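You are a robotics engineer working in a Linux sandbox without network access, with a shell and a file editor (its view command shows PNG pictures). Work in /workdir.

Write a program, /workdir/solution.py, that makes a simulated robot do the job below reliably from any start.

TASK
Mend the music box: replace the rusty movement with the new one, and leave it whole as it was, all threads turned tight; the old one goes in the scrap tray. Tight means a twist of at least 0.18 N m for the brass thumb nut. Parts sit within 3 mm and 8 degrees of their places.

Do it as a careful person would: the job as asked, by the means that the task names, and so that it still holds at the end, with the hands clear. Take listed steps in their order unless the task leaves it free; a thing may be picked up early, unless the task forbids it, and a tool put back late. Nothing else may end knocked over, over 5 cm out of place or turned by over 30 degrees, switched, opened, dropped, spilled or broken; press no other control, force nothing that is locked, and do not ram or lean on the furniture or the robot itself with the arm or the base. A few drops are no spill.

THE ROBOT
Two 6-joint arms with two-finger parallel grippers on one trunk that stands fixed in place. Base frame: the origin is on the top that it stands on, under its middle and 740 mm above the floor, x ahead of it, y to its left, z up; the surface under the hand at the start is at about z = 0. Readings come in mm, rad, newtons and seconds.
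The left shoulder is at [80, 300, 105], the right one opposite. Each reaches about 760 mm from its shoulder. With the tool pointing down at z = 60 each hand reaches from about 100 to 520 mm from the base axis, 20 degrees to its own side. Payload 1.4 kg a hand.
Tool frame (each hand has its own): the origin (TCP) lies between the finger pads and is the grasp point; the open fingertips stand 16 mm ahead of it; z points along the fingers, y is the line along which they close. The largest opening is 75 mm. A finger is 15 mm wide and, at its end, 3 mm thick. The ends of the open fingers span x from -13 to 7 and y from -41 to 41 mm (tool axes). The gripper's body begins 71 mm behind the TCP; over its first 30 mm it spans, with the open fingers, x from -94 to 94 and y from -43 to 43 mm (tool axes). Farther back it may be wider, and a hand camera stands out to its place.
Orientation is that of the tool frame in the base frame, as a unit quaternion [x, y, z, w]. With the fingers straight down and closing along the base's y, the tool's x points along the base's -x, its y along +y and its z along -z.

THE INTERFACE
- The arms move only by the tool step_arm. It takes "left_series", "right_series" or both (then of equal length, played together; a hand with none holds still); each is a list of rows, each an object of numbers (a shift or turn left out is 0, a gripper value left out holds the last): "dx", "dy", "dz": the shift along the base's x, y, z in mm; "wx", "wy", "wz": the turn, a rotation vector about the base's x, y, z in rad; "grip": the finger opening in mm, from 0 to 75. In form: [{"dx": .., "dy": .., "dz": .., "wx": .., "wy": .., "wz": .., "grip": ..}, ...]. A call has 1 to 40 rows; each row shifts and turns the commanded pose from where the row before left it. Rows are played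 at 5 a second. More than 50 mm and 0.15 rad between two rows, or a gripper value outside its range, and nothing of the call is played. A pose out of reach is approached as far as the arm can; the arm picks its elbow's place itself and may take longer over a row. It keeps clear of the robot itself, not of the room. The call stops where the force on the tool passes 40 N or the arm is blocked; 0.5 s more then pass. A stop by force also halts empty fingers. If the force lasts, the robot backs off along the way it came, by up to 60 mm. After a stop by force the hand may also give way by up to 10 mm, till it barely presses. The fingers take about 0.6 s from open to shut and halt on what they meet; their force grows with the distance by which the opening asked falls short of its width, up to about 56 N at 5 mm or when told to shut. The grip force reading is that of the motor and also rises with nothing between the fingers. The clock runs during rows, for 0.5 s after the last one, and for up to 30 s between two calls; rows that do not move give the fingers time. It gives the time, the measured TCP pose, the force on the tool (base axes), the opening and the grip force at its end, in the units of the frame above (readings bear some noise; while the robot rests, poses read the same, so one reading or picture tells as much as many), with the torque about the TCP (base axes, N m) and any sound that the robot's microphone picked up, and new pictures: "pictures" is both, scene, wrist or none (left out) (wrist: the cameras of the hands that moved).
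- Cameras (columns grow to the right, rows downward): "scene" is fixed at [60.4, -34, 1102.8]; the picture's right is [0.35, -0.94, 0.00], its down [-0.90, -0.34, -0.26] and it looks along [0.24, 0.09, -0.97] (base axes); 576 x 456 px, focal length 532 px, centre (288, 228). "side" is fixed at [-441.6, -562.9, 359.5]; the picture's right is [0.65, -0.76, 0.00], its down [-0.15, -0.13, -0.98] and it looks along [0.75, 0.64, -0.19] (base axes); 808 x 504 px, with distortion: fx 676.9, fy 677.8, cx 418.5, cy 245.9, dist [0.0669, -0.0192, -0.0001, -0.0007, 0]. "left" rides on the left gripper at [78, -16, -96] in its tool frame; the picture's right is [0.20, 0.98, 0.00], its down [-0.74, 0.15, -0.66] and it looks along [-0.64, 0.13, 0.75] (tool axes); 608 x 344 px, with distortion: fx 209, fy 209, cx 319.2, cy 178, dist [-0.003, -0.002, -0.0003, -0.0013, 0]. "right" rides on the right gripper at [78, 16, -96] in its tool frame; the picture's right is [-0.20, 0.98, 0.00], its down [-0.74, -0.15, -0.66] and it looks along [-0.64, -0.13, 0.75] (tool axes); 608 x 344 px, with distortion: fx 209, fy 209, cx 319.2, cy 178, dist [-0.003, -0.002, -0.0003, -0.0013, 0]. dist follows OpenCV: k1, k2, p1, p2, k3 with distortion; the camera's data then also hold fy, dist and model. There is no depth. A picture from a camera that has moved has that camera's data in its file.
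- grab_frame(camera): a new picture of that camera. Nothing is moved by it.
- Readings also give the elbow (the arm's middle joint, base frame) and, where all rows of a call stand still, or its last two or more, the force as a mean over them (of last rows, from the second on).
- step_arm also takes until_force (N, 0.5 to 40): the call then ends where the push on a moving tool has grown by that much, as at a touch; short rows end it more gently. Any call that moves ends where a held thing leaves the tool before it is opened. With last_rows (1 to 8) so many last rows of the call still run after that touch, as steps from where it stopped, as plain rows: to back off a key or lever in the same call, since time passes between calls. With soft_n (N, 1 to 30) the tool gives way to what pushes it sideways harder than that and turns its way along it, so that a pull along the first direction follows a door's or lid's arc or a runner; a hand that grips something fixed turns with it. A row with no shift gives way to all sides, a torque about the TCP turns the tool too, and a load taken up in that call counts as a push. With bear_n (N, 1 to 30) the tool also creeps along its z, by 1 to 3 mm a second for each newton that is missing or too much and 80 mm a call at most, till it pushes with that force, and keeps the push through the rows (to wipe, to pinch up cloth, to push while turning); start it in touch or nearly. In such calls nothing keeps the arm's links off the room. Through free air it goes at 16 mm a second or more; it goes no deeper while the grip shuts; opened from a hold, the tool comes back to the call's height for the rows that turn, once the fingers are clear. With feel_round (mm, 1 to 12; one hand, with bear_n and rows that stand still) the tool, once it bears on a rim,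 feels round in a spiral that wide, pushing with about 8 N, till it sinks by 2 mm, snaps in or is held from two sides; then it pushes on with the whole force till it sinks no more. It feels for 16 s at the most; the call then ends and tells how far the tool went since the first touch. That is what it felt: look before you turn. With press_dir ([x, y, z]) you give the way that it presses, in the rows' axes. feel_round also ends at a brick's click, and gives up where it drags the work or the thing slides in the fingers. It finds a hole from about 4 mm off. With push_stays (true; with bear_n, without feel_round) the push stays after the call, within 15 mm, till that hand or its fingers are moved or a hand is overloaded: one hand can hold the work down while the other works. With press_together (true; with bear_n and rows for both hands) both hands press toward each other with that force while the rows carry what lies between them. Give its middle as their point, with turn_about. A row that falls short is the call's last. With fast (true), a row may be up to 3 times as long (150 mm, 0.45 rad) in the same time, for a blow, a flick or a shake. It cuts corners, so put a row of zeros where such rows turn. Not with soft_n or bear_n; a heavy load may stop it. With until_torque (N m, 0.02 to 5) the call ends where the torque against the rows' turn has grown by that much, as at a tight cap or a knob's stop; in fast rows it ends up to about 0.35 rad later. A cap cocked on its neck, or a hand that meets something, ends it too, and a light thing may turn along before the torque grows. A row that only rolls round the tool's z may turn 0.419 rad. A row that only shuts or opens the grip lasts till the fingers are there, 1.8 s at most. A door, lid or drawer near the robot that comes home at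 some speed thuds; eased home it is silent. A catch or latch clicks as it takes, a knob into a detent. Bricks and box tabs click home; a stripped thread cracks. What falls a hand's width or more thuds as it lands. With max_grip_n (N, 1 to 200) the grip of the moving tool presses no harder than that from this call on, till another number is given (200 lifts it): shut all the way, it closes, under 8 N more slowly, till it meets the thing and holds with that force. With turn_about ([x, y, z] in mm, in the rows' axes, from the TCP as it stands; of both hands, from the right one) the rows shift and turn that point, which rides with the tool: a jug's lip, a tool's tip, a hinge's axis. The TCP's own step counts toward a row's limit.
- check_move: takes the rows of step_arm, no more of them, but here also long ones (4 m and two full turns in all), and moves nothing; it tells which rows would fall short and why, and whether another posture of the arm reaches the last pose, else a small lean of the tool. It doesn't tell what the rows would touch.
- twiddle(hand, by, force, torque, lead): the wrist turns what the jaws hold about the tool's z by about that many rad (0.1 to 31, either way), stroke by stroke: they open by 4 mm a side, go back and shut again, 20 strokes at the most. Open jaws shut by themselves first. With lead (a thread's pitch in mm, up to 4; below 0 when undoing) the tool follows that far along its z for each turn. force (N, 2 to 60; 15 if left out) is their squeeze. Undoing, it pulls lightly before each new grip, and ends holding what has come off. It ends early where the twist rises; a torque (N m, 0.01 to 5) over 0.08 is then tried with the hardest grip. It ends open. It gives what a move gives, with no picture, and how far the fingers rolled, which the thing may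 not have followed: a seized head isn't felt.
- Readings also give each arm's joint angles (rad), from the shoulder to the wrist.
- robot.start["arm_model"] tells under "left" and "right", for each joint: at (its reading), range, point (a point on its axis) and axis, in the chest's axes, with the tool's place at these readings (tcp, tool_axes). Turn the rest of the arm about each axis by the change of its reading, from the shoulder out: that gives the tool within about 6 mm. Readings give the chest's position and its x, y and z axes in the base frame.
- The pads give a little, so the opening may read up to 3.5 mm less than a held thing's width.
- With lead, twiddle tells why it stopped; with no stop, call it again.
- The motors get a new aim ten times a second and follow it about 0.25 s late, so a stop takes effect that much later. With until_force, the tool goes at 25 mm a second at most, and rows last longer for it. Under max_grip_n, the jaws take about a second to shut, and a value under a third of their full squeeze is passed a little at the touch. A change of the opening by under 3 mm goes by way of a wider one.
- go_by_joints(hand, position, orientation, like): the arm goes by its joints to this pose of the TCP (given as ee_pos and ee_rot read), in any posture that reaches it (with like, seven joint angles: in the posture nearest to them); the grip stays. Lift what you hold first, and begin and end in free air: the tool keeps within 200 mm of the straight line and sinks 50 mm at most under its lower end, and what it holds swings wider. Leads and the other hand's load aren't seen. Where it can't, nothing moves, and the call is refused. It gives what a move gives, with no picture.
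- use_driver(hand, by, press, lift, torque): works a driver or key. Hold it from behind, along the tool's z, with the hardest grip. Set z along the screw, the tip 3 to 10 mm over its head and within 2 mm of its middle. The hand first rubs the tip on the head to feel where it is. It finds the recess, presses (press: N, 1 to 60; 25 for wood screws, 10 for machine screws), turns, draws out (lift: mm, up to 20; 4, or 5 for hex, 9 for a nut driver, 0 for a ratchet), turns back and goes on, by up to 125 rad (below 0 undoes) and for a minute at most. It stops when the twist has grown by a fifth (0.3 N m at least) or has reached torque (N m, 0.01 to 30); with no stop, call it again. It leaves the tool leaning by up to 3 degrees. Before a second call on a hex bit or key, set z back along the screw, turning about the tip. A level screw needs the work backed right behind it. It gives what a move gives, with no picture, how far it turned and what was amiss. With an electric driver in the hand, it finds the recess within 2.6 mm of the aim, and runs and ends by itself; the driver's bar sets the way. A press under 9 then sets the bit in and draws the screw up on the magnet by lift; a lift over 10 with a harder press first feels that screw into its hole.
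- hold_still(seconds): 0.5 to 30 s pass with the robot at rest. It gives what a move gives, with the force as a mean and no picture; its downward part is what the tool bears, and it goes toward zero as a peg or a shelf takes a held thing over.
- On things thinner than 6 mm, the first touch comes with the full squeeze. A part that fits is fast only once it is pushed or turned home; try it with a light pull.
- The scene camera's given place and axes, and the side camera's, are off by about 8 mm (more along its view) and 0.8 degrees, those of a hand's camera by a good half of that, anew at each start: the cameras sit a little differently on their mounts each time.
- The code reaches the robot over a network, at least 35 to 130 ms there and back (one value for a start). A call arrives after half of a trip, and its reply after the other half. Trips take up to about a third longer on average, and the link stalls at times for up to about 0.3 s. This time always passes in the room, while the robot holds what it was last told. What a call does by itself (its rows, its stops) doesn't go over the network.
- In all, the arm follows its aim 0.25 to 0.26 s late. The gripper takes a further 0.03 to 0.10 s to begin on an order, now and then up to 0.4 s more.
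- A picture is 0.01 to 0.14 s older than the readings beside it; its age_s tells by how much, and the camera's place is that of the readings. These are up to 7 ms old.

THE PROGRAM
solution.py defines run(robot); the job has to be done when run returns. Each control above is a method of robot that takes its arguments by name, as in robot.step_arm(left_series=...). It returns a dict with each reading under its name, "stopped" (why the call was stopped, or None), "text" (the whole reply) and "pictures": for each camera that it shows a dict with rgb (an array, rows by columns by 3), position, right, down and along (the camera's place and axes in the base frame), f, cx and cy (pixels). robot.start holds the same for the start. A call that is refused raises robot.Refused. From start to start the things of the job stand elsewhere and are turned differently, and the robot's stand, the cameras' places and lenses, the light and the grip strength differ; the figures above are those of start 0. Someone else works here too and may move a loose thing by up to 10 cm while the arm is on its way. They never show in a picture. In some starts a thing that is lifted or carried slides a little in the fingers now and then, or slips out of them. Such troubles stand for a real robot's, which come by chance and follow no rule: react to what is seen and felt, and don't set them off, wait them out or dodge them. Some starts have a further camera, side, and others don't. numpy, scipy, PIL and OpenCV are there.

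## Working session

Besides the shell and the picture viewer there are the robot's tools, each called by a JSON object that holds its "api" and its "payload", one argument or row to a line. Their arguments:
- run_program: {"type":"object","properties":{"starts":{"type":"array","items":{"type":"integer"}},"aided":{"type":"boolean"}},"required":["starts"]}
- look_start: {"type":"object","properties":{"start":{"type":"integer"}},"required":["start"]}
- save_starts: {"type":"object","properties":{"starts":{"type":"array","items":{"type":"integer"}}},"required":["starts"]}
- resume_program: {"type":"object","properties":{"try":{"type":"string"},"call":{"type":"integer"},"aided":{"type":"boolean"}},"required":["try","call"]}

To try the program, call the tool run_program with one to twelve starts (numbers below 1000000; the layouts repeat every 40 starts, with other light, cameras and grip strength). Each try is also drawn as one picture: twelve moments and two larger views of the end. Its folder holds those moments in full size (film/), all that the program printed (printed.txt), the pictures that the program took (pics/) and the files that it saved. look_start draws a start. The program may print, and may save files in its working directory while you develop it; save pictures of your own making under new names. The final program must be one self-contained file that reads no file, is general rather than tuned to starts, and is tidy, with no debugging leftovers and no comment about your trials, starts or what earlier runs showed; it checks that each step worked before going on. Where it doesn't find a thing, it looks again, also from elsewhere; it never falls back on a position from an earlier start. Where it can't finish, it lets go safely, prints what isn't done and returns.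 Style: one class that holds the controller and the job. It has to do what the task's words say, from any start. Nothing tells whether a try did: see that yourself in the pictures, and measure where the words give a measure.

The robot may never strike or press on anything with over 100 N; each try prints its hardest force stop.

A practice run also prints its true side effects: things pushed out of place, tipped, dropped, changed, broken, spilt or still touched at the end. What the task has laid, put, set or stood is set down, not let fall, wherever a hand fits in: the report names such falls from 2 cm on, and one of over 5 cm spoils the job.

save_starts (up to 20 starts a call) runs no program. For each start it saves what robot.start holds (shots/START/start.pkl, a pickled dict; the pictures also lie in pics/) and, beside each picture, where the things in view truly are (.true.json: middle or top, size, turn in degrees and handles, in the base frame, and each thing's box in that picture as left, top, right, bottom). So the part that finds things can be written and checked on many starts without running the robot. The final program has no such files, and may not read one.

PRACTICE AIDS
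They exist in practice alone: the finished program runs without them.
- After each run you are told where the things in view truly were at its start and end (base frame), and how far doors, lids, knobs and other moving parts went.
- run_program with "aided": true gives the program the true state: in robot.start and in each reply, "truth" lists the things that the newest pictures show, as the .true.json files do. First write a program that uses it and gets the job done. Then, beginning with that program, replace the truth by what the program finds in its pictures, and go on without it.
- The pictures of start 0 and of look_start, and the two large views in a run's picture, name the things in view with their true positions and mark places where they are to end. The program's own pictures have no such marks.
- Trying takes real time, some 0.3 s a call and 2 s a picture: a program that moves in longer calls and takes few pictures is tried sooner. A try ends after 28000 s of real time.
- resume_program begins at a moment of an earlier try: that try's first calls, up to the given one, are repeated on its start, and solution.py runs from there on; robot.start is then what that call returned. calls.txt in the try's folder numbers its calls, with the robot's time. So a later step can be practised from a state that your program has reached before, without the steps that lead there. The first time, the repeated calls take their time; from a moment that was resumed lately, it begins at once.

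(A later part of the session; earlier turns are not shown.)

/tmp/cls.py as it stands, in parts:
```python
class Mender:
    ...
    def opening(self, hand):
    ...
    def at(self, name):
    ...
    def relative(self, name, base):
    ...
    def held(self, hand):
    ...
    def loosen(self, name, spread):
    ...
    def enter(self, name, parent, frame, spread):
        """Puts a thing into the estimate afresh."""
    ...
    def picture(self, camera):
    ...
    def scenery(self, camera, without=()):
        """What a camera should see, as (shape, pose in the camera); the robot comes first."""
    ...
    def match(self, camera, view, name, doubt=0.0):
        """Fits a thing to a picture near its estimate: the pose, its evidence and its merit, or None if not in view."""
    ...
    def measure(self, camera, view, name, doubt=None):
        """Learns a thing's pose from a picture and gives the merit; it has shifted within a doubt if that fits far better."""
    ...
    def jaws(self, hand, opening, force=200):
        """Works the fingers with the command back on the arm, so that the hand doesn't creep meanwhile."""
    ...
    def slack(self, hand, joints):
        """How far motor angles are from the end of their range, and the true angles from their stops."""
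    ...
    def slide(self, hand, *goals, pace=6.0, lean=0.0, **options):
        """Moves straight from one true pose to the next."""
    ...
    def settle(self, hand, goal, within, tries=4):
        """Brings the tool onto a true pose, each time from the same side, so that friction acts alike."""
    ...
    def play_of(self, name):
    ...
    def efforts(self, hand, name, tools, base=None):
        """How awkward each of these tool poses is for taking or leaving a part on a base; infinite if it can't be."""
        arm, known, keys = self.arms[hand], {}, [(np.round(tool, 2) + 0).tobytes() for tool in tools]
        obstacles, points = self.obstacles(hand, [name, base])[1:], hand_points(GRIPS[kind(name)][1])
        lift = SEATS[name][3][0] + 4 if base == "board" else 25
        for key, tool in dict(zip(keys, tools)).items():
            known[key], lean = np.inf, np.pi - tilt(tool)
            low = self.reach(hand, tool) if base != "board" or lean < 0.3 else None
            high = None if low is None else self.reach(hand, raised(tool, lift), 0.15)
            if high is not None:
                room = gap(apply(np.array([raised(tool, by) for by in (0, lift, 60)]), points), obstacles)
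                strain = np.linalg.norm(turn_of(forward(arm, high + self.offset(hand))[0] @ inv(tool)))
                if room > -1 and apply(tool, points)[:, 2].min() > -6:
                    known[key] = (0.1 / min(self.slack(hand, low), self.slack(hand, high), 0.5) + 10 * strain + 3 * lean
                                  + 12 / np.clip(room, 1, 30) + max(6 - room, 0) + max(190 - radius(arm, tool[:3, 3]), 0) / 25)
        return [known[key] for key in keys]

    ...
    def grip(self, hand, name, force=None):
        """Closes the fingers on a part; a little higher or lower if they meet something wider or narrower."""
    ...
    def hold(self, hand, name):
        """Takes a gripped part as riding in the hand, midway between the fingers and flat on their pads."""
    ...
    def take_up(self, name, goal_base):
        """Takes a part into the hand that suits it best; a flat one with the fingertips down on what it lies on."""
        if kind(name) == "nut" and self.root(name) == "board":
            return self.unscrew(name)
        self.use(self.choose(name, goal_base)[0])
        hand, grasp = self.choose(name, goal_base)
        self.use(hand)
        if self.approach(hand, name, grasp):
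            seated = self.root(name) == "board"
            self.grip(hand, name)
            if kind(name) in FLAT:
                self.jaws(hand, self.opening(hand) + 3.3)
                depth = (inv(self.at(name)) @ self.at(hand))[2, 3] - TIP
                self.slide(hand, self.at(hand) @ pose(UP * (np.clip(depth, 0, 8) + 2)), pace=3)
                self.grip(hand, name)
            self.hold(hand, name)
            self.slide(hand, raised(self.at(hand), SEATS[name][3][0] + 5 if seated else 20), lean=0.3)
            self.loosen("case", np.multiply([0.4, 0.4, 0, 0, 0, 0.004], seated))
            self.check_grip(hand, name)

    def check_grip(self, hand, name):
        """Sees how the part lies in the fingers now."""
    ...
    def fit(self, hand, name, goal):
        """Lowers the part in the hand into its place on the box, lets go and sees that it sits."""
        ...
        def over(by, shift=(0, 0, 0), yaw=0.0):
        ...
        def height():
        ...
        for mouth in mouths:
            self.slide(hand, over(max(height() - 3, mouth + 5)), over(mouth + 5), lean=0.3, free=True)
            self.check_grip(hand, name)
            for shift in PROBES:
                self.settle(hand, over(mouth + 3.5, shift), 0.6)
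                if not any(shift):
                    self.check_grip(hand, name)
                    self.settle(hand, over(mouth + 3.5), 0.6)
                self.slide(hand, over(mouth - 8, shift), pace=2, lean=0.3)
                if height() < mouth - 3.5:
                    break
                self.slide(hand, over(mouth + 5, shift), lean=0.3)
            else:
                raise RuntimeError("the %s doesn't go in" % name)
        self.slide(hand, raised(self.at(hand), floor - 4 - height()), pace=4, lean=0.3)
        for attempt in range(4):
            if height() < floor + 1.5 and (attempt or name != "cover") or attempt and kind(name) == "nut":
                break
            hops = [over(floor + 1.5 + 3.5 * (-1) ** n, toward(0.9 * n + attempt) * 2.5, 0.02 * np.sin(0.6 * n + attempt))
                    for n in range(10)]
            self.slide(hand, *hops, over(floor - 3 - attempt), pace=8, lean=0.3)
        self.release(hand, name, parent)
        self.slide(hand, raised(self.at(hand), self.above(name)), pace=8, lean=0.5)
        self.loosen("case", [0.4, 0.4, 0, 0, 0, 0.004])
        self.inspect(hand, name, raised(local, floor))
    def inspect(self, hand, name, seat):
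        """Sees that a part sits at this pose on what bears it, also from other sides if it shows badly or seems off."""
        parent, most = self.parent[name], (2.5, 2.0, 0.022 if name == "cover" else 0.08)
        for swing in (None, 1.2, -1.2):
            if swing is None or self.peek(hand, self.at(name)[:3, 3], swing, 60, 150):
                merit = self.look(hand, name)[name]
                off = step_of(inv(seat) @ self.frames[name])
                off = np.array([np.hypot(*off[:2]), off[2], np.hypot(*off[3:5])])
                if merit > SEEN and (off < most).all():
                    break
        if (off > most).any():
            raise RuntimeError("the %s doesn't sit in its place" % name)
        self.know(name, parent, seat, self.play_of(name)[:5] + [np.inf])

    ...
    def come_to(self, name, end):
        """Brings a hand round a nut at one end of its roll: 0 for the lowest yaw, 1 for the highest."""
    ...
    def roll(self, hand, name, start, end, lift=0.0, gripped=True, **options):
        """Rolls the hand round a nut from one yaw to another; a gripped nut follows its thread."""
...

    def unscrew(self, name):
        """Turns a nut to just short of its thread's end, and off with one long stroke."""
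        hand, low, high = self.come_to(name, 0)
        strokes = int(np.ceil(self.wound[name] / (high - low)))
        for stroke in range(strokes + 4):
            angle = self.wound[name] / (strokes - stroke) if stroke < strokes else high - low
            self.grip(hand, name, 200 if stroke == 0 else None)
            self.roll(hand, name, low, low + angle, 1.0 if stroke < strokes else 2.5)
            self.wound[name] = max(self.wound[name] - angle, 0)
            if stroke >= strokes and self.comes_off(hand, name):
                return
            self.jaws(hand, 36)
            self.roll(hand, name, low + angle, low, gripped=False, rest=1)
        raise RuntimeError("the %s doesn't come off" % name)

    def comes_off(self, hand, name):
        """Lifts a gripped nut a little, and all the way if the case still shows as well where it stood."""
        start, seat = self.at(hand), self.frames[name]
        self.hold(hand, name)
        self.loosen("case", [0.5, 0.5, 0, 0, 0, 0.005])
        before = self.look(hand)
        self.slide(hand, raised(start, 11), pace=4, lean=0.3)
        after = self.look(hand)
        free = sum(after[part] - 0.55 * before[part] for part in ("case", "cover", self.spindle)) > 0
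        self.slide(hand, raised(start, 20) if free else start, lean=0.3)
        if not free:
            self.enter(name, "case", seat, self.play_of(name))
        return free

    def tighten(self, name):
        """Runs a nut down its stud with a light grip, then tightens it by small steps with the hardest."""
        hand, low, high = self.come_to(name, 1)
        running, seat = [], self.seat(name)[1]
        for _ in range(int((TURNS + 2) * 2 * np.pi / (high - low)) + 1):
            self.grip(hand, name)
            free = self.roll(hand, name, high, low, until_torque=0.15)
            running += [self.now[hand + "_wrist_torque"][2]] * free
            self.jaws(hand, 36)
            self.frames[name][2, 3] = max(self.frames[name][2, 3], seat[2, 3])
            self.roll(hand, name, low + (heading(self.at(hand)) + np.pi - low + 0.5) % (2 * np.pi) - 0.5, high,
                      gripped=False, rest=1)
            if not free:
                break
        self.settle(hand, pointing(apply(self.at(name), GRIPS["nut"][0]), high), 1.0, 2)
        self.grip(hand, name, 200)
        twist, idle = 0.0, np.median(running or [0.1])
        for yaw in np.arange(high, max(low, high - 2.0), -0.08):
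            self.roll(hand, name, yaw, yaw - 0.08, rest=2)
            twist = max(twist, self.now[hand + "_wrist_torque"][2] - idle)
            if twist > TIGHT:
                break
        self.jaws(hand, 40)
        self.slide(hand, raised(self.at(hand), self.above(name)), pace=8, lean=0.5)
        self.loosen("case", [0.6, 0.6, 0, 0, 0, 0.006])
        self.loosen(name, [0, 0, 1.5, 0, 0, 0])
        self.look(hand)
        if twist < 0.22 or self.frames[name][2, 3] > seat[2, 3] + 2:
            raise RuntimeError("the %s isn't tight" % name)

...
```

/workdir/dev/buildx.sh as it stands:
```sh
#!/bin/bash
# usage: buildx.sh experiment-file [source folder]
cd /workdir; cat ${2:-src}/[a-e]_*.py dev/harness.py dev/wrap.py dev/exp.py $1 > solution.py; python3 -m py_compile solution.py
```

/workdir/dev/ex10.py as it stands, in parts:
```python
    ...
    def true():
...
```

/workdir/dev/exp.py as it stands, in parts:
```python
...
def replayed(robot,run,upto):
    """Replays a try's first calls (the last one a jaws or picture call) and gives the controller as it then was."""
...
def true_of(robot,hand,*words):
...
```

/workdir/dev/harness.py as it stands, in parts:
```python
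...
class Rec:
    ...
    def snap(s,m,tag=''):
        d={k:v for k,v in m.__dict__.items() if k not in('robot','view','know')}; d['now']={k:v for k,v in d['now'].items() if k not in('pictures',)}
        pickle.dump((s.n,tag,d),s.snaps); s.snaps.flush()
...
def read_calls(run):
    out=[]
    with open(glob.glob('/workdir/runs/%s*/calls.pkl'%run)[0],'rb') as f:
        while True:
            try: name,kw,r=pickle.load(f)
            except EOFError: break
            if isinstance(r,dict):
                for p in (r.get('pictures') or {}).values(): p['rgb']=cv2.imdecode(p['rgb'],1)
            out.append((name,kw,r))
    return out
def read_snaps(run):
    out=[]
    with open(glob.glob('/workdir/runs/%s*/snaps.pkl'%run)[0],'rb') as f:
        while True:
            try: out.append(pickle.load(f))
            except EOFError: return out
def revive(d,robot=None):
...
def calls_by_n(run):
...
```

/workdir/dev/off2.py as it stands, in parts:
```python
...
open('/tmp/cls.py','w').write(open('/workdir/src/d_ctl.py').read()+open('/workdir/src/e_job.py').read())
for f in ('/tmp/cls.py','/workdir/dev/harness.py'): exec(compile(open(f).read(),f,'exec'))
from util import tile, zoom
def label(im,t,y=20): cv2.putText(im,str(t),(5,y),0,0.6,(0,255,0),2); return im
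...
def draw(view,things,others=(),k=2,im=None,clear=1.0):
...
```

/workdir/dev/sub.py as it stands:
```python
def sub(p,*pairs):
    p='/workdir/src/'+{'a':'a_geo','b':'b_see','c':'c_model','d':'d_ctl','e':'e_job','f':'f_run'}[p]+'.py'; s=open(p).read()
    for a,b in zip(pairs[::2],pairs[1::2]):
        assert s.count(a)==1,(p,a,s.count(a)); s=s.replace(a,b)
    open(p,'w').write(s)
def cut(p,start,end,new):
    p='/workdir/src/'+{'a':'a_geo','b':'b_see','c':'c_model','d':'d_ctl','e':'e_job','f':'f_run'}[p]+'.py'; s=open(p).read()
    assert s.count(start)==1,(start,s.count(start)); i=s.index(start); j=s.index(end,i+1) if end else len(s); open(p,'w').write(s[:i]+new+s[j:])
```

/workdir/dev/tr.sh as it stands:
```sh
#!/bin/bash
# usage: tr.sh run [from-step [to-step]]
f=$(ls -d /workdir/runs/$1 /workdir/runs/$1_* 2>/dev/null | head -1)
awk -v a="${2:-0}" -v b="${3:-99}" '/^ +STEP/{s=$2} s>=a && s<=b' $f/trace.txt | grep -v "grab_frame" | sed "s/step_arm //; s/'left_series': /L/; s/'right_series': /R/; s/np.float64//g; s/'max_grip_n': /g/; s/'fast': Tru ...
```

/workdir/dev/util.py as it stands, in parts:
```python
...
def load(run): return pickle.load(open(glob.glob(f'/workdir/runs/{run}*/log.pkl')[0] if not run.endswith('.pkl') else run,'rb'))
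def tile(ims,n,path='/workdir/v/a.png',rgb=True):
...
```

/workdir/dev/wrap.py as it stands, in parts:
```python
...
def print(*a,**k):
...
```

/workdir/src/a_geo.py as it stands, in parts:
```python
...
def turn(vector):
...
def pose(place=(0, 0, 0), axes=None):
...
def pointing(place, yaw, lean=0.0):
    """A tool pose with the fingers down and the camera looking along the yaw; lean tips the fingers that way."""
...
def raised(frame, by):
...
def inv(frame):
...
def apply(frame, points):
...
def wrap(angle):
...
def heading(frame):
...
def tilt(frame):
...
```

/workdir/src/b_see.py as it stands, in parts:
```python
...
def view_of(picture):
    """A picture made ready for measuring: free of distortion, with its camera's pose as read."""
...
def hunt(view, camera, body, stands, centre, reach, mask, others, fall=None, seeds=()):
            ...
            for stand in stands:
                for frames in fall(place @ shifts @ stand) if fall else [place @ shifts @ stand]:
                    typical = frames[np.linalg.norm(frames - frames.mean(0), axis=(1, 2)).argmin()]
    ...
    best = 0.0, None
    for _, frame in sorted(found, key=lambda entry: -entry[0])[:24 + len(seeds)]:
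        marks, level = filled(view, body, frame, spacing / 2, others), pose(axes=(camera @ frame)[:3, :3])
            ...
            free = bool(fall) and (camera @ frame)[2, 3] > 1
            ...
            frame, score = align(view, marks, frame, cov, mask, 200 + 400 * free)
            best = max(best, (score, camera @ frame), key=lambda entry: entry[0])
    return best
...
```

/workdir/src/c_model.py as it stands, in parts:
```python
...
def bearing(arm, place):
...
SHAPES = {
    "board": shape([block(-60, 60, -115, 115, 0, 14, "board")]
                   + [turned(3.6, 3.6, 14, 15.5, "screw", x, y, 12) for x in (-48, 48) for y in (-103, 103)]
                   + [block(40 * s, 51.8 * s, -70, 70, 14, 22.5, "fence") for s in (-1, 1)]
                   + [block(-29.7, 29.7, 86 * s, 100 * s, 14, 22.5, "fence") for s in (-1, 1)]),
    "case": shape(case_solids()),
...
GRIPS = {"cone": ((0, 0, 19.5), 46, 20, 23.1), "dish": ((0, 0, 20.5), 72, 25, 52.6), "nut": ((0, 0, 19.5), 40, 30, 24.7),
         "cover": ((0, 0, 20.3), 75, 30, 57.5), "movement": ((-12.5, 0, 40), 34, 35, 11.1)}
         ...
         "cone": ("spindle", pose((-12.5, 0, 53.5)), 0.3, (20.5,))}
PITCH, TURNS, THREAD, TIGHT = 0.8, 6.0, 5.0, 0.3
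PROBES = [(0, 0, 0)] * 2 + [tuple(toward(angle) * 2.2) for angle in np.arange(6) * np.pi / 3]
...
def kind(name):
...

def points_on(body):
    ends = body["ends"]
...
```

{"api": "resume_program", "payload": {
  "try": "020_start3",
  "call": 155,
  "aided": true
}}

```text
start 3: the program crashed; ended at 354 s after 0 calls; force stops 0; side effects: music nut1 is still touched; picture: runs/021_start3/film.png
truly, at the start (base frame, mm): new movement middle [180.0, -48.0, 37.0], turned 19.0 degrees; pale wooden cover middle [340.0, 80.0, 58.0], turned -90.0 degrees; silver ring dish middle [340.0, 80.0, 70.0], turned -90.0 degrees; pink ring cone middle [340.0, 80.0, 103.0], turned -90.0 degrees; brass thumb nut middle [340.0, 147.0, 69.0], turned -90.0 degrees; brass thumb nut middle [340.0, 13.0, 69.0], turned -90.0 degrees; music scrap top [414.0, -133.0, 4.0], turned -90.0 degrees; scrap tray middle [414.0, -133.0, 11.0], turned -90.0 degrees; blue parts mat middle [290.0, -130.0, 3.0], turned -90.0 degrees; music box case middle [340.0, 80.0, 44.0], turned -90.0 degrees; leaflet middle [631.0, 148.0, 133.0], turned -91.0 degrees
truly, at the end (base frame, mm): new movement middle [180.0, -48.0, 37.0], turned 19.0 degrees; pale wooden cover middle [339.0, 80.0, 58.0], turned -90.0 degrees; silver ring dish middle [405.0, 251.0, 6.0], turned 135.0 degrees; pink ring cone middle [328.0, 249.0, 28.0], turned -90.0 degrees; brass thumb nut middle [331.0, 324.0, 7.0], turned 92.0 degrees; brass thumb nut middle [339.0, 14.0, 73.0], turned 52.0 degrees; rusty movement middle [339.0, 68.0, 59.0], turned -90.0 degrees; music scrap top [414.0, -133.0, 4.0], turned -90.0 degrees; music box case middle [339.0, 81.0, 44.0], turned -90.0 degrees; blue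 parts mat middle [290.0, -130.0, 3.0], turned -90.0 degrees; scrap tray middle [414.0, -133.0, 11.0], turned -90.0 degrees; leaflet middle [631.0, 148.0, 133.0], turned -91.0 degrees
Traceback (most recent call last):
  File "solution.py", line 1672, in run
    robot,m=replayed(robot,'020_start3',155); h='left'; name='right nut'
            ~~~~~~~~^^^^^^^^^^^^^^^^^^^^^^^^
  File "solution.py", line 1663, in replayed
    for label,step in m.steps(): step()
                                 ~~~~^^
  File "solution.py", line 1368, in bring
    self.take_up(name, base)
    ~~~~~~~~~~~~^^^^^^^^^^^^
  File "solution.py", line 1245, in take_up
    self.use(self.choose(name, goal_base)[0])
    ~~~~~~~~^^^^^^^^^^^^^^^^^^^^^^^^^^^^^^^^^
  File "solution.py", line 1016, in use
    self.calibrate(hand)
    ~~~~~~~~~~~~~~^^^^^^
  File "solution.py", line 1606, in g
    r=f(self,*a,**k); after(self,r,*a,**k); return r
  File "solution.py", line 854, in calibrate
    good += self.look(hand)["board"] > SEEN
            ~~~~~~~~~^^^^^^
  File "solution.py", line 1606, in g
    r=f(self,*a,**k); after(self,r,*a,**k); return r
                      ~~~~~^^^^^^^^^^^^^^^
  File "solution.py", line 1617, in _look
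    R.snap(m,'look')
    ~~~~~~^^^^^^^^^^
  File "solution.py", line 1559, in snap
    pickle.dump((s.n,tag,d),s.snaps); s.snaps.flush()
    ~~~~~~~~~~~^^^^^^^^^^^^^^^^^^^^^
AttributeError: Can't get local object 'replayed.<locals>.hooked'
```

```bash
cd /workdir; sed -i "s/if k not in('robot','view','know')}/if k not in('robot','view') and not callable(v)}/" dev/harness.py; dev/buildx.sh dev/ex11.py
```

```text
(no output)
```

{"api": "resume_program", "payload": {
  "try": "020_start3",
  "call": 155,
  "aided": true
}}

```text
start 3: the program ran to its end; ended at 409 s after 28 calls; force stops 0; side effects: music nut1 is still touched; picture: runs/022_start3/film.png
truly, at the start (base frame, mm): new movement middle [180.0, -48.0, 37.0], turned 19.0 degrees; pale wooden cover middle [340.0, 80.0, 58.0], turned -90.0 degrees; silver ring dish middle [340.0, 80.0, 70.0], turned -90.0 degrees; pink ring cone middle [340.0, 80.0, 103.0], turned -90.0 degrees; brass thumb nut middle [340.0, 147.0, 69.0], turned -90.0 degrees; brass thumb nut middle [340.0, 13.0, 69.0], turned -90.0 degrees; music scrap top [414.0, -133.0, 4.0], turned -90.0 degrees; scrap tray middle [414.0, -133.0, 11.0], turned -90.0 degrees; blue parts mat middle [290.0, -130.0, 3.0], turned -90.0 degrees; music box case middle [340.0, 80.0, 44.0], turned -90.0 degrees; leaflet middle [631.0, 148.0, 133.0], turned -91.0 degrees
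truly, at the end (base frame, mm): new movement middle [180.0, -48.0, 37.0], turned 19.0 degrees; pale wooden cover middle [339.0, 79.0, 58.0], turned -90.0 degrees; silver ring dish middle [405.0, 251.0, 6.0], turned 135.0 degrees; pink ring cone middle [328.0, 249.0, 28.0], turned -90.0 degrees; brass thumb nut middle [331.0, 324.0, 7.0], turned 92.0 degrees; brass thumb nut middle [340.0, 13.0, 74.0], turned 52.0 degrees; rusty movement middle [339.0, 67.0, 59.0], turned -90.0 degrees; music scrap top [414.0, -133.0, 4.0], turned -90.0 degrees; music box case middle [340.0, 79.0, 44.0], turned -90.0 degrees; blue parts mat middle [290.0, -130.0, 3.0], turned -90.0 degrees; scrap tray middle [414.0, -133.0, 11.0], turned -90.0 degrees; leaflet middle [631.0, 148.0, 133.0], turned -91.0 degrees
gripped [('nut', [339.0, 14.0], 52.0, 0, 66.0), ('case', [339.0, 81.0], -90.0, 0, 14.0)] z 88.2 yaw -2.60 F [-0.6, 1.8, 0.1] Tz -0.02 g 25.0
angle 3.399919258461593
11th [('nut', [339.0, 13.0], -113.0, 0, 67.0), ('case', [339.0, 80.0], -90.0, 0, 14.0)] z 87.9 yaw 0.80 F [1.4, -1.1, -0.1] Tz -0.08 g 24.6
open [('nut', [339.0, 13.0], -113.0, 0, 67.0), ('case', [339.0, 80.0], -90.0, 0, 14.0)] z 88.4 yaw 0.80 F [-1.1, 1.6, -1.1] Tz 0.03 g 36.5
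gripped [('nut', [339.0, 14.0], -113.0, 0, 67.0), ('case', [339.0, 81.0], -90.0, 0, 14.0)] z 86.2 yaw -2.59 F [1.4, -0.8, 0.9] Tz -0.05 g 24.6
ccw +0.29 True [('nut', [339.0, 14.0], -97.0, 0, 67.0), ('case', [339.0, 81.0], -90.0, 0, 14.0)] z 86.4 yaw -2.31 F [-2.1, 4.7, -0.6] Tz -0.05 g 24.6
ccw +0.29 True [('nut', [339.0, 13.0], -80.0, 0, 68.0), ('case', [339.0, 80.0], -90.0, 0, 14.0)] z 87.8 yaw -2.01 F [-4.7, 6.4, 0.0] Tz -0.05 g 24.6
ccw +0.29 True [('nut', [339.0, 13.0], -64.0, 1, 69.0), ('case', [339.0, 80.0], -90.0, 0, 14.0)] z 88.3 yaw -1.72 F [-3.9, 4.1, -1.7] Tz -0.04 g 24.6
ccw +0.29 True [('nut', [340.0, 12.0], -48.0, 1, 69.0), ('case', [339.0, 80.0], -90.0, 0, 14.0)] z 89.2 yaw -1.44 F [-4.5, 5.2, -2.3] Tz -0.05 g 24.6
ccw +0.29 True [('nut', [340.0, 12.0], -31.0, 0, 69.0), ('case', [339.0, 80.0], -90.0, 0, 14.0)] z 88.7 yaw -1.14 F [-4.5, 4.8, -2.9] Tz -0.01 g 24.6
ccw +0.29 True [('nut', [339.0, 12.0], -14.0, 0, 70.0), ('case', [339.0, 80.0], -90.0, 0, 14.0)] z 89.1 yaw -0.86 F [-7.2, 7.7, -3.6] Tz -0.06 g 24.6
ccw +0.29 True [('nut', [340.0, 12.0], 2.0, 0, 68.0), ('case', [340.0, 79.0], -90.0, 0, 14.0)] z 87.8 yaw -0.56 F [3.6, -4.5, 0.9] Tz -0.03 g 24.6
ccw +0.29 True [('nut', [340.0, 12.0], 19.0, 0, 67.0), ('case', [340.0, 79.0], -90.0, 0, 14.0)] z 86.5 yaw -0.28 F [4.1, -4.6, 1.0] Tz -0.06 g 24.6
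ccw +0.29 True [('nut', [340.0, 12.0], 35.0, 1, 67.0), ('case', [340.0, 79.0], -90.0, 0, 14.0)] z 87.0 yaw 0.01 F [3.5, -4.2, 1.4] Tz -0.04 g 24.6
ccw +0.29 True [('nut', [340.0, 13.0], 52.0, 1, 67.0), ('case', [340.0, 79.0], -90.0, 0, 14.0)] z 86.9 yaw 0.30 F [7.6, -5.7, 0.1] Tz -0.04 g 24.6
```

```bash
cd /workdir; cat > dev/ex12.py <<'E'
def run(robot):
    robot,m=replayed(robot,'020_start3',167); h='left'; name='right nut'
    low,high=-2.5947476791877007,1.0052523208122974
    def tr(tag): print(tag,[t[1:] for t in true_of(robot,h,'nut','case') if t[1][1]<100],'z %.1f'%m.at(h)[2,3],'yaw %.2f'%wrap(heading(m.at(h))+np.pi),'F',m.now[h+'_ft_force'],'Tz',m.now[h+'_wrist_torque'][2],'g',m.opening(h))
    y=low
    def go(d,lift,tag):
        nonlocal y
        ok=m.roll(h,name,y,y+d,lift,until_torque=0.2,rest=1); y=y+d if ok else low+(heading(m.at(h))+np.pi-low+0.5)%(2*np.pi)-0.5; tr('%s %+.2f %s'%(tag,d,ok)); return ok
    def regrip(to):
        nonlocal y
        m.jaws(h,36); m.roll(h,name,y,to,gripped=False,rest=1); y=to; m.grip(h,name); tr('regrip')
    tr('gripped')
    for k in range(3):
        if not go(0.29,0,'ccw'): break
    for back in (0.6,1.5,3.3):
        regrip(low+back)
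        go(-back,0,'cw')
        for k in range(int(back/0.29)+4):
            if y>high-0.1: regrip(low)
            if not go(0.29,4,'ccw'): break
        else:
            m.slide(h,raised(m.at(h),6)); tr('lifted'); break
E
dev/buildx.sh dev/ex12.py dev/old/src_020
```

```text
(no output)
```

{"api": "resume_program", "payload": {
  "try": "020_start3",
  "call": 167,
  "aided": true
}}

```text
start 3: the program ran to its end; ended at 433 s after 23 calls; force stops 0; side effects: music nut1 is still touched; picture: runs/023_start3/film.png
truly, at the start (base frame, mm): new movement middle [180.0, -48.0, 37.0], turned 19.0 degrees; pale wooden cover middle [340.0, 80.0, 58.0], turned -90.0 degrees; silver ring dish middle [340.0, 80.0, 70.0], turned -90.0 degrees; pink ring cone middle [340.0, 80.0, 103.0], turned -90.0 degrees; brass thumb nut middle [340.0, 147.0, 69.0], turned -90.0 degrees; brass thumb nut middle [340.0, 13.0, 69.0], turned -90.0 degrees; music scrap top [414.0, -133.0, 4.0], turned -90.0 degrees; scrap tray middle [414.0, -133.0, 11.0], turned -90.0 degrees; blue parts mat middle [290.0, -130.0, 3.0], turned -90.0 degrees; music box case middle [340.0, 80.0, 44.0], turned -90.0 degrees; leaflet middle [631.0, 148.0, 133.0], turned -91.0 degrees
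truly, at the end (base frame, mm): new movement middle [180.0, -48.0, 37.0], turned 19.0 degrees; pale wooden cover middle [339.0, 79.0, 58.0], turned -90.0 degrees; silver ring dish middle [405.0, 251.0, 6.0], turned 135.0 degrees; pink ring cone middle [328.0, 249.0, 28.0], turned -90.0 degrees; brass thumb nut middle [331.0, 324.0, 7.0], turned 92.0 degrees; brass thumb nut middle [341.0, 12.0, 81.0], turned 90.0 degrees; rusty movement middle [339.0, 67.0, 59.0], turned -90.0 degrees; music scrap top [414.0, -133.0, 4.0], turned -90.0 degrees; music box case middle [339.0, 80.0, 44.0], turned -90.0 degrees; blue parts mat middle [290.0, -130.0, 3.0], turned -90.0 degrees; scrap tray middle [414.0, -133.0, 11.0], turned -90.0 degrees; leaflet middle [631.0, 148.0, 133.0], turned -91.0 degrees
Trying again: a move ended early: stopped in row 12 (left hand): the held thing left the tool; the commanded pose is now the measured one
gripped [([339.0, 12.0], 25.0, 0, 67.0), ([339.0, 79.0], -90.0, 0, 14.0)] z 86.7 yaw -2.60 F [-1.6, 3.1, 1.0] Tz -0.02 g 24.6
ccw +0.29 False [([341.0, 13.0], 25.0, 0, 67.0), ([340.0, 80.0], -89.0, 0, 14.0)] z 86.9 yaw -2.52 F [2.3, -2.9, 1.6] Tz -0.03 g 24.3
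regrip [([339.0, 13.0], 25.0, 0, 67.0), ([339.0, 80.0], -90.0, 0, 14.0)] z 89.0 yaw -1.99 F [0.2, -0.9, 1.1] Tz 0.02 g 25.0
cw -0.60 True [([339.0, 13.0], -10.0, 0, 67.0), ([339.0, 80.0], -90.0, 0, 14.0)] z 89.2 yaw -2.60 F [3.3, -3.2, 1.1] Tz 0.05 g 25.0
ccw +0.29 True [([340.0, 13.0], 7.0, 0, 67.0), ([339.0, 80.0], -90.0, 0, 14.0)] z 89.4 yaw -2.30 F [-1.0, 2.1, -0.6] Tz -0.06 g 25.0
ccw +0.29 True [([340.0, 13.0], 24.0, 0, 67.0), ([339.0, 80.0], -90.0, 0, 14.0)] z 89.3 yaw -2.01 F [-4.0, 3.7, 0.5] Tz -0.04 g 25.0
ccw +0.29 True [([340.0, 12.0], 40.0, 1, 67.0), ([339.0, 80.0], -90.0, 0, 14.0)] z 89.8 yaw -1.72 F [-2.1, 2.1, -0.1] Tz -0.03 g 25.0
ccw +0.29 True [([339.0, 12.0], 57.0, 1, 68.0), ([339.0, 80.0], -90.0, 0, 14.0)] z 90.8 yaw -1.43 F [-6.2, 7.0, -2.4] Tz -0.05 g 25.0
ccw +0.29 True [([340.0, 13.0], 73.0, 0, 68.0), ([339.0, 80.0], -90.0, 0, 14.0)] z 90.8 yaw -1.14 F [-1.6, 0.4, -0.9] Tz -0.03 g 25.0
ccw +0.29 True [([340.0, 13.0], 90.0, 1, 68.0), ([339.0, 80.0], -90.0, 0, 14.0)] z 91.4 yaw -0.85 F [-2.1, 1.4, -0.3] Tz -0.05 g 25.0
lifted [([341.0, 12.0], 90.0, 1, 74.0), ([339.0, 80.0], -90.0, 0, 14.0)] z 97.1 yaw -0.85 F [-2.4, 1.0, -1.3] Tz -0.03 g 25.0
```

```bash
cd /workdir; W=250 dev/tr.sh 020_start9 7 7 | grep -a "look\|truth\|OFF\|insp\|PRINT\|choose\|FOUND" | head -60
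```

```text
    choose new movement right yaw -1.03 lean 0.00
    choose new movement right yaw -1.03 lean 0.00
    look  | tool [-140.  -297.8  116.6]
    spot right new movement True score 0.70 cpu 2 [ 219. -307.    0.] 76 tilt 0 truth [([213.0, -315.0, 37.0], 73.0, 0)]
    look new 0.44 | tool [-131.2 -306.4   40.7]
    truth new [([213.0, -315.0, 37.0], 73.0, 0, 0.0)] est [ 221.1 -307.    -0. ] 76 board [332.8  -4.8]
    look new 0.48 | tool [-130.4 -307.3   57.3] held [-127.1 -295.3   17.9] in hand [ 9.1  8.7 39.4] tilt 0.5
    truth new [([213.0, -315.0, 55.0], 73.0, 0, 18.0)] est [ 221.1 -306.2   17.7] 76 board [332.8  -4.7]
    PRINT Trying again: a move ended early: stopped in row 8 (right hand): the held thing left the tool
    look  | tool [-142.1 -328.   150.3]
    spot right new movement True score 0.70 cpu 15 [ 225. -336.   -0.] 95 tilt 0 truth [([216.0, -346.0, 37.0], 92.0, 0)]
    FOUND new movement on None
    choose new movement right yaw -0.45 lean 0.00
    choose new movement right yaw -0.45 lean 0.00
    look board 0.61 new 0.51 | tool [-124.8 -338.3  118.7]
    truth new [([216.0, -346.0, 37.0], 92.0, 0, 0.0)] est [ 226.3 -336.9    0. ] 94 board [332.7  -4.7]
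    look new 0.48 | tool [-125.8 -338.7   39.6]
    truth new [([216.0, -346.0, 37.0], 92.0, 0, 0.0)] est [ 226.5 -337.    -0. ] 94 board [332.7  -4.7]
    look new 0.54 | tool [-123.1 -339.    54.9] held [-123.2 -326.7   16.4] in hand [ 5.6 10.7 38.6] tilt 0.4
    truth new [([217.0, -347.0, 53.0], 92.0, 0, 16.0)] est [ 226.3 -337.2   16.1] 94 board [332.7  -4.7]
    look board 0.52 case 0.22 new 0.41 | tool [  2.7  -1.4 100.3] held [  2.1 -14.1  61.6] in hand [ 5.6 11.  38.9] tilt 0.7
    truth new [([343.0, -35.0, 95.0], -91.0, 3, 56.0)] est [335.6 -18.8  61.6] -88 board [332.7  -4.7]
    look board 0.50 case 0.18 new 0.44 | tool [ 0.8 -3.1 95.1] held [  0.4 -15.5  55.9] in hand [ 5.5 11.1 39.2] tilt 0.9
    truth new [([341.0, -36.0, 89.0], -91.0, 3, 51.0)] est [334.  -20.2  55.9] -87 board [332.7  -4.7]
    look board 0.57 case 0.19 new 0.47 | tool [-0.9 -1.  98.2] held [ -0.9 -13.1  58.5] in hand [ 5.3 11.2 39.6] tilt 1.1
    truth new [([340.0, -34.0, 92.0], -90.0, 2, 54.0)] est [332.6 -17.8  58.5] -87 board [332.7  -4.6]
    look board 0.60 case 0.23 new 0.45 | tool [ 0.6 -2.9 77. ] held [  1.  -14.5  36.9] in hand [ 5.  11.2 39.9] tilt 0.7
    truth new [([341.0, -36.0, 71.0], -90.0, 2, 33.0)] est [334.5 -19.1  36.9] -88 board [332.7  -4.6]
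    look board 0.57 case 0.28 new 0.44 | tool [-0.7 -1.8 71.8] held [ -0.3 -13.5  31.5] in hand [ 4.6 11.2 40.2] tilt 0.7
    truth new [([340.0, -35.0, 66.0], -90.0, 2, 28.0)] est [333.2 -18.2  31.5] -87 board [332.7  -4.6]
    look board 0.54 case 0.38 new 0.48 | tool [  0.7  -0.5 125.7]
    truth new [([341.0, -34.0, 59.0], -90.0, 0, 22.0)] est [333.4 -18.3  24.4] -88 board [332.7  -4.7]
    look board 0.42 case 0.33 new 0.26 | tool [ 22.3 -67.5 152.1]
    truth new [([341.0, -34.0, 59.0], -90.0, 0, 22.0)] est [333.3 -18.2  24.2] -88 board [332.7  -4.7]
    look board 0.42 case 0.37 new 0.37 | tool [-54.7  11.4 149.3]
    truth new [([341.0, -34.0, 59.0], -90.0, 0, 22.0)] est [333.4 -18.5  24.7] -88 board [332.6  -4.7]
    OFF new movement [ 0.14 -0.44  2.67 -1.36  0.59 -0.98]
    PRINT Trying again: the new movement doesn't sit in its place
    choose new movement right yaw 2.65 lean 0.00
    choose new movement right yaw 2.65 lean 0.00
    look board 0.43 case 0.38 new 0.45 | tool [  1.5  -1.8 129.7]
    look board 0.54 case 0.35 new 0.30 | tool [ 0.4 -1.3 64.4]
    look board 0.53 case 0.31 new 0.44 | tool [-0.8 -2.4 93.9] held [ -1.7 -15.1  55.2] in hand [ 6.9 11.  38.6] tilt 2.4
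    truth new [([339.0, -35.0, 90.0], -90.0, 1, 53.0)] est [331.9 -19.9  55.2] -87 board [332.7  -4.7]
    look board 0.56 case 0.35 new 0.51 | tool [ -0.8  -2.6 102.2] held [ -0.8 -15.5  63.7] in hand [ 7.  11.1 38.4] tilt 1.4
    truth new [([339.0, -35.0, 99.0], -90.0, 1, 61.0)] est [332.8 -20.2  63.7] -87 board [332.7  -4.7]
    look board 0.53 case 0.35 new 0.50 | tool [-0.4 -2.1 97.4] held [  0.4 -14.3  58.7] in hand [ 7.1 11.1 38.4] tilt 0.1
    truth new [([340.0, -35.0, 94.0], -90.0, 2, 56.0)] est [333.9 -19.   58.7] -87 board [332.7  -4.7]
    look board 0.56 case 0.35 new 0.48 | tool [-1.5  0.3 97.1] held [ -0.6 -11.7  58.3] in hand [ 7.2 11.2 38.3] tilt 0.2
    truth new [([339.0, -33.0, 93.0], -90.0, 2, 55.0)] est [332.7 -16.4  58.4] -87 board [332.7  -4.7]
    look board 0.60 case 0.39 new 0.48 | tool [ 0.3 -1.7 74.1] held [  1.  -13.6  35.4] in hand [ 7.2 11.1 38.2] tilt 0.1
    truth new [([340.0, -35.0, 70.0], -90.0, 2, 32.0)] est [334.4 -18.3  35.4] -87 board [332.7  -4.7]
    look board 0.59 case 0.37 new 0.41 | tool [-0.8 -1.8 71.3] held [ -0.4 -13.6  32.6] in hand [ 7.1 11.1 38.3] tilt 0.3
    truth new [([339.0, -35.0, 68.0], -90.0, 2, 29.0)] est [333.  -18.3  32.6] -87 board [332.6  -4.7]
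    look board 0.52 case 0.40 new 0.43 | tool [  0.3  -1.8 127. ]
    truth new [([340.0, -34.0, 59.0], -90.0, 0, 22.0)] est [332.5 -18.5  24.5] -88 board [332.7  -4.7]
    look board 0.42 case 0.37 new 0.28 | tool [ 22.1 -69.2 151.1]
    truth new [([340.0, -34.0, 59.0], -90.0, 0, 22.0)] est [332.6 -18.4  24.5] -88 board [332.7  -4.7]
    look board 0.42 case 0.35 new 0.43 | tool [-55.2  12.5 151.4]
    truth new [([340.0, -34.0, 59.0], -90.0, 0, 22.0)] est [332.7 -18.6  24.7] -88 board [332.6  -4.7]
```

```bash
cd /workdir; cat > dev/zbias.py <<'E'
import sys,re,glob,numpy as np
for d in sorted(sum((glob.glob('/workdir/runs/%s*'%a) for a in sys.argv[1:]),[])):
    out={}; hand='?'; held=False; step=0
    for l in open(d+'/trace.txt',errors='ignore'):
        m=re.match(r"\d+ grab_frame \{'camera': '(\w)",l)
        if m: hand=m.group(1)
        if l.startswith('    STEP'): step=int(l.split()[1])
        if l.startswith('    look'): held='held' in l
        m=re.match(r"    truth (\w+) (\[.*\]) est \[(.*?)\] \S+ board \[(.*?)\]",l)
        if m and m.group(1)!='tray':
            T=eval(m.group(2)); e=np.array(m.group(3).split(),float); b=np.array(m.group(4).split(),float)
            if not T or abs(e[0]-b[0])>15 or abs(e[1]-b[1])>85: continue
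            t=min(T,key=lambda t:np.hypot(*(np.array(t[0][:2])-e[:2])))
            if len(t)<4 or np.hypot(*(np.array(t[0][:2])-e[:2]))>35: continue
            half={'cover':60,'new':22,'rusty':22,'dish':26}.get(m.group(1),12)
            out.setdefault((step,m.group(1),hand.upper() if held else hand),[]).append(e[2]-t[3]-half*np.radians(t[2] or 0)*0.8-(-1.2 if m.group(1)=='dish' else 0))
    print(d.split('/')[-1],' '.join('%s%s %.1f'%(k[1][:4],'/'+k[2],np.median(v)) for k,v in out.items() if k[0]>=7))
E
python3 dev/zbias.py 016 017 020; python3 - <<'E'
import json
for t in json.load(open('/workdir/shots/9/pics/000_scene.true.json'))['things']: print(t['name'],t.get('size'),t.get('foot_top_z'))
E
```

```text
016_start38 new/L -0.0 cove/L 0.4 Rnut/L -0.8 Rnut/l 0.2 Lnut/L 0.4 Lnut/l -0.5 dish/L 1.4 cone/L -0.8
017_start0 new/L -0.5 cove/L -0.6 Rnut/L -0.5 Rnut/l 0.0 Lnut/L -0.5 Lnut/l -0.2 dish/L 0.4 cone/L -0.8
017_start12 new/R 0.2 cove/R 1.4
017_start17 new/L 1.1 cove/L 0.1 Rnut/L 0.1 Rnut/l -0.1 Lnut/L 0.1 Lnut/l -0.2 dish/L 2.6 cone/L -0.1
017_start2 new/R -1.0 cove/L 1.5 Rnut/R 0.6 Rnut/r 0.1 Lnut/L 0.7 Lnut/l 0.0 dish/L 2.2 cone/L 0.6
017_start28 
017_start3 
017_start30 
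017_start9 new/R 0.7 cove/L 2.0
020_start12 new/R 1.3 new/r 0.8 cove/R 1.1 cove/r 0.2 Rnut/R 0.3 Rnut/r 0.2 Lnut/L -0.6 Lnut/l -1.3 dish/R 2.6 dish/r 3.0 cone/R 0.0 cone/r 0.9
020_start28 new/R 0.9 new/r 2.4 new/L 3.2 new/l 2.0 cove/L 1.6 cove/l 0.9 Rnut/L -0.4 Rnut/l 0.7 Lnut/L -0.5 Lnut/l -1.2 dish/L 2.1 dish/l 1.4 cone/L 0.4 cone/l 0.5
020_start3 
020_start9 new/R 2.8 new/r 2.4 cove/R 1.8 cove/r 1.0 Rnut/R 1.6 Rnut/r 0.4 Lnut/L -0.4 Lnut/l -0.9 dish/R 0.9 dish/r 1.8 cone/R 0.0 cone/r 0.9
new movement [52.0, 44.0, 74.0] [0.0, 74.0]
pale wooden cover [158.0, 58.0, 8.0] [54.0, 62.0]
silver ring dish [54.0, 54.0, 12.0] [63.0, 76.0]
pink ring cone [24.0, 24.0, 55.0] [76.0, 131.0]
brass thumb nut [26.0, 26.0, 14.0] [62.0, 76.0]
brass thumb nut [26.0, 26.0, 14.0] [62.0, 76.0]
music scrap [124.0, 104.0] None
scrap tray [130.0, 110.0, 22.0] [0.0, 22.0]
blue parts mat [100.0, 90.0, 5.0] [0.0, 5.0]
leaflet [420.0, 193.0, 265.0] [0.0, 265.0]
music box case [170.0, 78.0, 59.0] [14.0, 73.0]
```

```bash
cd /workdir; export OMP_NUM_THREADS=1 OPENBLAS_NUM_THREADS=1
python3 - <<'E'
exec(open('/workdir/dev/sub.py').read())
cut('e','    def unscrew(self, name):','    def tighten(self, name):','''    def unscrew(self, name):
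        """Turns a nut to just short of its thread's end, then off."""
        hand, low, high = self.come_to(name, 0)
        self.grip(hand, name, 200)
        for stroke in range(int(self.wound[name] / (high - low)) + 6):
            angle, whole = self.wound[name] / max(np.ceil(self.wound[name] / (high - low)), 1), False
            if angle > 0.01:
                whole = self.roll(hand, name, low, low + angle, 1.0, **(dict(until_torque=0.25) if stroke else {}))
                self.wound[name] -= angle * whole
            last = not whole or self.wound[name] < 0.01
            self.regrip(hand, name, low + BACK * last)
            if last:
                if self.comes_off(hand, name, low, min(low + 3 * BACK, high)):
                    return
                self.regrip(hand, name, low)
        raise RuntimeError("the %s doesn't come off" % name)

    def comes_off(self, hand, name, low, high):
        """Turns a nut back a little, as it locks if it has caught the thread anew, then on and up. Tells whether it is free."""
        self.roll(hand, name, low + BACK, low)
        seat, grasp, level = self.frames[name], self.relative(name, hand)[0], self.at(hand)[2, 3]

        def rise(by):
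            self.slide(hand, raised(self.at(hand), level + by - self.at(hand)[2, 3]), pace=4, lean=0.3)

        if self.roll(hand, name, low, high, 6.0, until_torque=0.25):
            self.frames[name] = inv(self.at("case")) @ self.at(hand) @ grasp
            self.hold(hand, name)
            rise(11)
            if self.case_stands(hand, name):
                rise(22)
                self.check_grip(hand, name)
                return True
        rise(-1)
        self.enter(name, "case", seat, self.play_of(name))
        return False

    def case_stands(self, hand, name):
        """Whether a picture suits the case standing on its board better than hanging from this nut."""
        view, side, merits = self.picture(hand), np.sign(self.seat(name)[1][1, 3]), []
        self.loosen("case", [0.5, 0.5, 0, 0, 0, 0.005])
        self.measure(hand, view, "board")
        standing, edge = self.frames["case"], pose((0, -side * SHAPES["case"]["high"][1], 0))
        for angle in (0.075, 0.055, 0.035, 0):
            self.frames["case"] = standing @ edge @ pose(axes=turn((side * angle, 0, 0))) @ inv(edge)
            merits.append(sum(fit[3] for part in ("case", "cover", self.spindle) if (fit := self.match(hand, view, part))))
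        return merits[-1] >= max(merits)

''')
sub('e','''    def unscrew(self, name):''','''    def regrip(self, hand, name, yaw, force=None):
        """Lets go of a nut, rolls round it to a yaw and grips it again."""
        self.jaws(hand, 36)
        out = bearing(self.arms[hand], self.at(name)[:3, 3])
        self.roll(hand, name, out + wrap(heading(self.at(hand)) + np.pi - out), yaw, gripped=False, rest=1)
        if force:
            self.settle(hand, pointing(apply(self.at(name), GRIPS["nut"][0]), yaw), 1.0, 2)
        self.grip(hand, name, force)

    def unscrew(self, name):''',
'''        for _ in range(int((TURNS + 2) * 2 * np.pi / (high - low)) + 1):
            self.grip(hand, name)
            free = self.roll(hand, name, high, low, until_torque=0.15)
            running += [self.now[hand + "_wrist_torque"][2]] * free
            self.jaws(hand, 36)
            self.frames[name][2, 3] = max(self.frames[name][2, 3], seat[2, 3])
            self.roll(hand, name, low + (heading(self.at(hand)) + np.pi - low + 0.5) % (2 * np.pi) - 0.5, high,
                      gripped=False, rest=1)
            if not free:
                break
        self.settle(hand, pointing(apply(self.at(name), GRIPS["nut"][0]), high), 1.0, 2)
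        self.grip(hand, name, 200)
''','''        self.grip(hand, name)
        for _ in range(int((TURNS + 2) * 2 * np.pi / (high - low)) + 1):
            if not self.roll(hand, name, high, low, until_torque=0.15):
                break
            running.append(self.now[hand + "_wrist_torque"][2])
            self.frames[name][2, 3] = max(self.frames[name][2, 3], seat[2, 3])
            self.regrip(hand, name, high)
        self.regrip(hand, name, high, 200)
''',
'''                if room > -1 and apply(tool, points)[:, 2].min() > -6:
                    known[key] = (0.1 / min(self.slack(hand, low), self.slack(hand, high), 0.5) + 10 * strain + 3 * lean
''','''                if room > -1:
                    known[key] = (0.1 / min(self.slack(hand, low), self.slack(hand, high), 0.5) + 10 * strain + 3 * lean
                                  + 0.4 * max(-2 - apply(tool, points)[:, 2].min(), 0)
''',
'''                self.slide(hand, over(mouth - 8, shift), pace=2, lean=0.3)
                if height() < mouth - 3.5:''','''                self.slide(hand, over(mouth - 9, shift), pace=2, lean=0.3)
                if height() < mouth - 3:''',
'''            if height() < floor + 1.5 and (attempt or name != "cover") or attempt and kind(name) == "nut":''',
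'''            if height() < floor + leeway(name)[1] and (attempt or name != "cover"):''',
'''        parent, most = self.parent[name], (2.5, 2.0, 0.022 if name == "cover" else 0.08)''','''        parent, most = self.parent[name], leeway(name)''')
sub('c','''PITCH, TURNS, THREAD, TIGHT = 0.8, 6.0, 5.0, 0.3''','''PITCH, TURNS, THREAD, TIGHT, BACK = 0.8, 6.0, 5.0, 0.3, 0.7''',
'''def points_on(body):''','''def leeway(name):
    """How far a part may seem off its seat: sideways, upward, and in tilt."""
    return (2.5, 2.2, 0.022) if name == "cover" else (2.5, 4.0, 0.08)


def points_on(body):''')
sub('b','''    for _, frame in sorted(found, key=lambda entry: -entry[0])[:24 + len(seeds)]:''','''    for rough, frame in sorted(found, key=lambda entry: -entry[0])[:24 + len(seeds)]:''',
'''best = max(best, (score, camera @ frame), key''','''best = max(best, (score * (1.2 if rough == np.inf else 1), camera @ frame), key''')
E
cat > /tmp/t2.py <<'E'
exec(open('/workdir/dev/off2.py').read())
import re
for run in sys.argv[1:]:
    C=calls_by_n(run); S=read_snaps(run); prev=None
    for n,tag,d in S:
        if tag!='look': continue
        m=revive(d); hand=C[n][1]['camera']; held=m.held(hand)
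        if held and 'nut' in held and np.linalg.norm((m.at(held)-m.at('case')@m.seat(held)[1])[:2,3])<9 and 8<m.relative(held,'case')[0][2,3]-48<22 and m.spindle=='rusty movement':
            m.picture=lambda h: view_of(C[n][2]['pictures'][h]); ms=[]; mt=m.match
            m.match=lambda *a: (lambda f:(ms.append(f[3] if f else 0),f)[1])(mt(*a))
            r=m.case_stands(hand,held); print(run,n,held,'h %.1f'%(m.relative(held,'case')[0][2,3]-53),r,np.reshape(ms[1:],(4,3)).sum(1))
E
python3 /tmp/t2.py 020_start3 020_start9 020_start12 020_start28 017_start0 017_start2 017_start17 017_start30 017_start3 2>&1 | tail -30
```

```text
020_start3 102 left nut h 12.4 True [0.52 0.84 1.06 1.16]
020_start3 179 right nut h 13.2 False [0.31 0.52 0.53 0.45]
020_start9 109 left nut h 13.7 True [0.9  0.93 0.88 1.67]
020_start9 170 right nut h 11.4 True [0.11 0.24 0.36 1.11]
020_start12 109 left nut h 3.2 True [0.22 0.35 0.52 1.49]
020_start12 111 left nut h 9.4 True [0.19 0.35 0.5  1.49]
020_start12 173 right nut h 11.2 True [0.37 0.42 0.64 1.08]
020_start28 97 left nut h 6.9 True [0.63 0.75 0.87 0.94]
020_start28 158 right nut h 12.6 True [0.25 0.28 0.36 0.97]
017_start0 94 left nut h 13.0 True [0.4  0.56 0.71 1.66]
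017_start0 155 right nut h 12.4 True [0.2  0.38 0.41 1.19]
017_start2 97 left nut h 11.2 False [0.6  0.7  0.83 0.75]
017_start2 281 right nut h 15.4 False [0.54 0.63 0.88 0.67]
017_start17 97 left nut h 12.3 True [0.56 0.59 0.72 1.03]
017_start17 158 right nut h 13.3 True [0.54 0.39 0.51 1.32]
017_start30 107 left nut h 12.7 True [0.64 0.68 0.73 1.56]
017_start30 168 right nut h 11.2 True [0.43 0.55 0.87 1.8 ]
017_start3 107 left nut h 12.7 True [0.64 0.68 0.73 1.56]
017_start3 168 right nut h 11.2 True [0.43 0.55 0.87 1.8 ]
```

```bash
cd /workdir; export OMP_NUM_THREADS=1 OPENBLAS_NUM_THREADS=1
python3 - <<'E'
s=open('/workdir/dev/harness.py').read()
s=s.replace("glob.glob('/workdir/runs/%s*/calls.pkl'%run)[0]","min(glob.glob('/workdir/runs/%s*/calls.pkl'%run),key=len)").replace("glob.glob('/workdir/runs/%s*/snaps.pkl'%run)[0]","min(glob.glob('/workdir/runs/%s*/snaps.pkl'%run),key=len)")
open('/workdir/dev/harness.py','w').write(s)
E
cat > /tmp/t3.py <<'E'
exec(open('/workdir/dev/off2.py').read())
ims=[]
for run,n in (('020_start3',102),('020_start3',179),('020_start28',97),('017_start2',97),('017_start2',281),('020_start9',170)):
    C=calls_by_n(run); d=[s for s in read_snaps(run) if s[0]==n][0][2]; m=revive(d); name,kw,r=C[n]; cam=kw['camera']; v=view_of(r['pictures'][cam])
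    sc=m.scenery(cam); ims.append(label(draw(v,sc[2:],sc[:2],k=1),'%s %d'%(run,n)))
tile(ims,2)
E
python3 /tmp/t3.py
```

```text
Traceback (most recent call last):
  File "/tmp/t3.py", line 4, in <module>
    C=calls_by_n(run); d=[s for s in read_snaps(run) if s[0]==n][0][2]; m=revive(d); name,kw,r=C[n]; cam=kw['camera']; v=view_of(r['pictures'][cam])
                         ~~~~~~~~~~~~~~~~~~~~~~~~~~~~~~~~~~~~~~~^^^
IndexError: list index out of range
```

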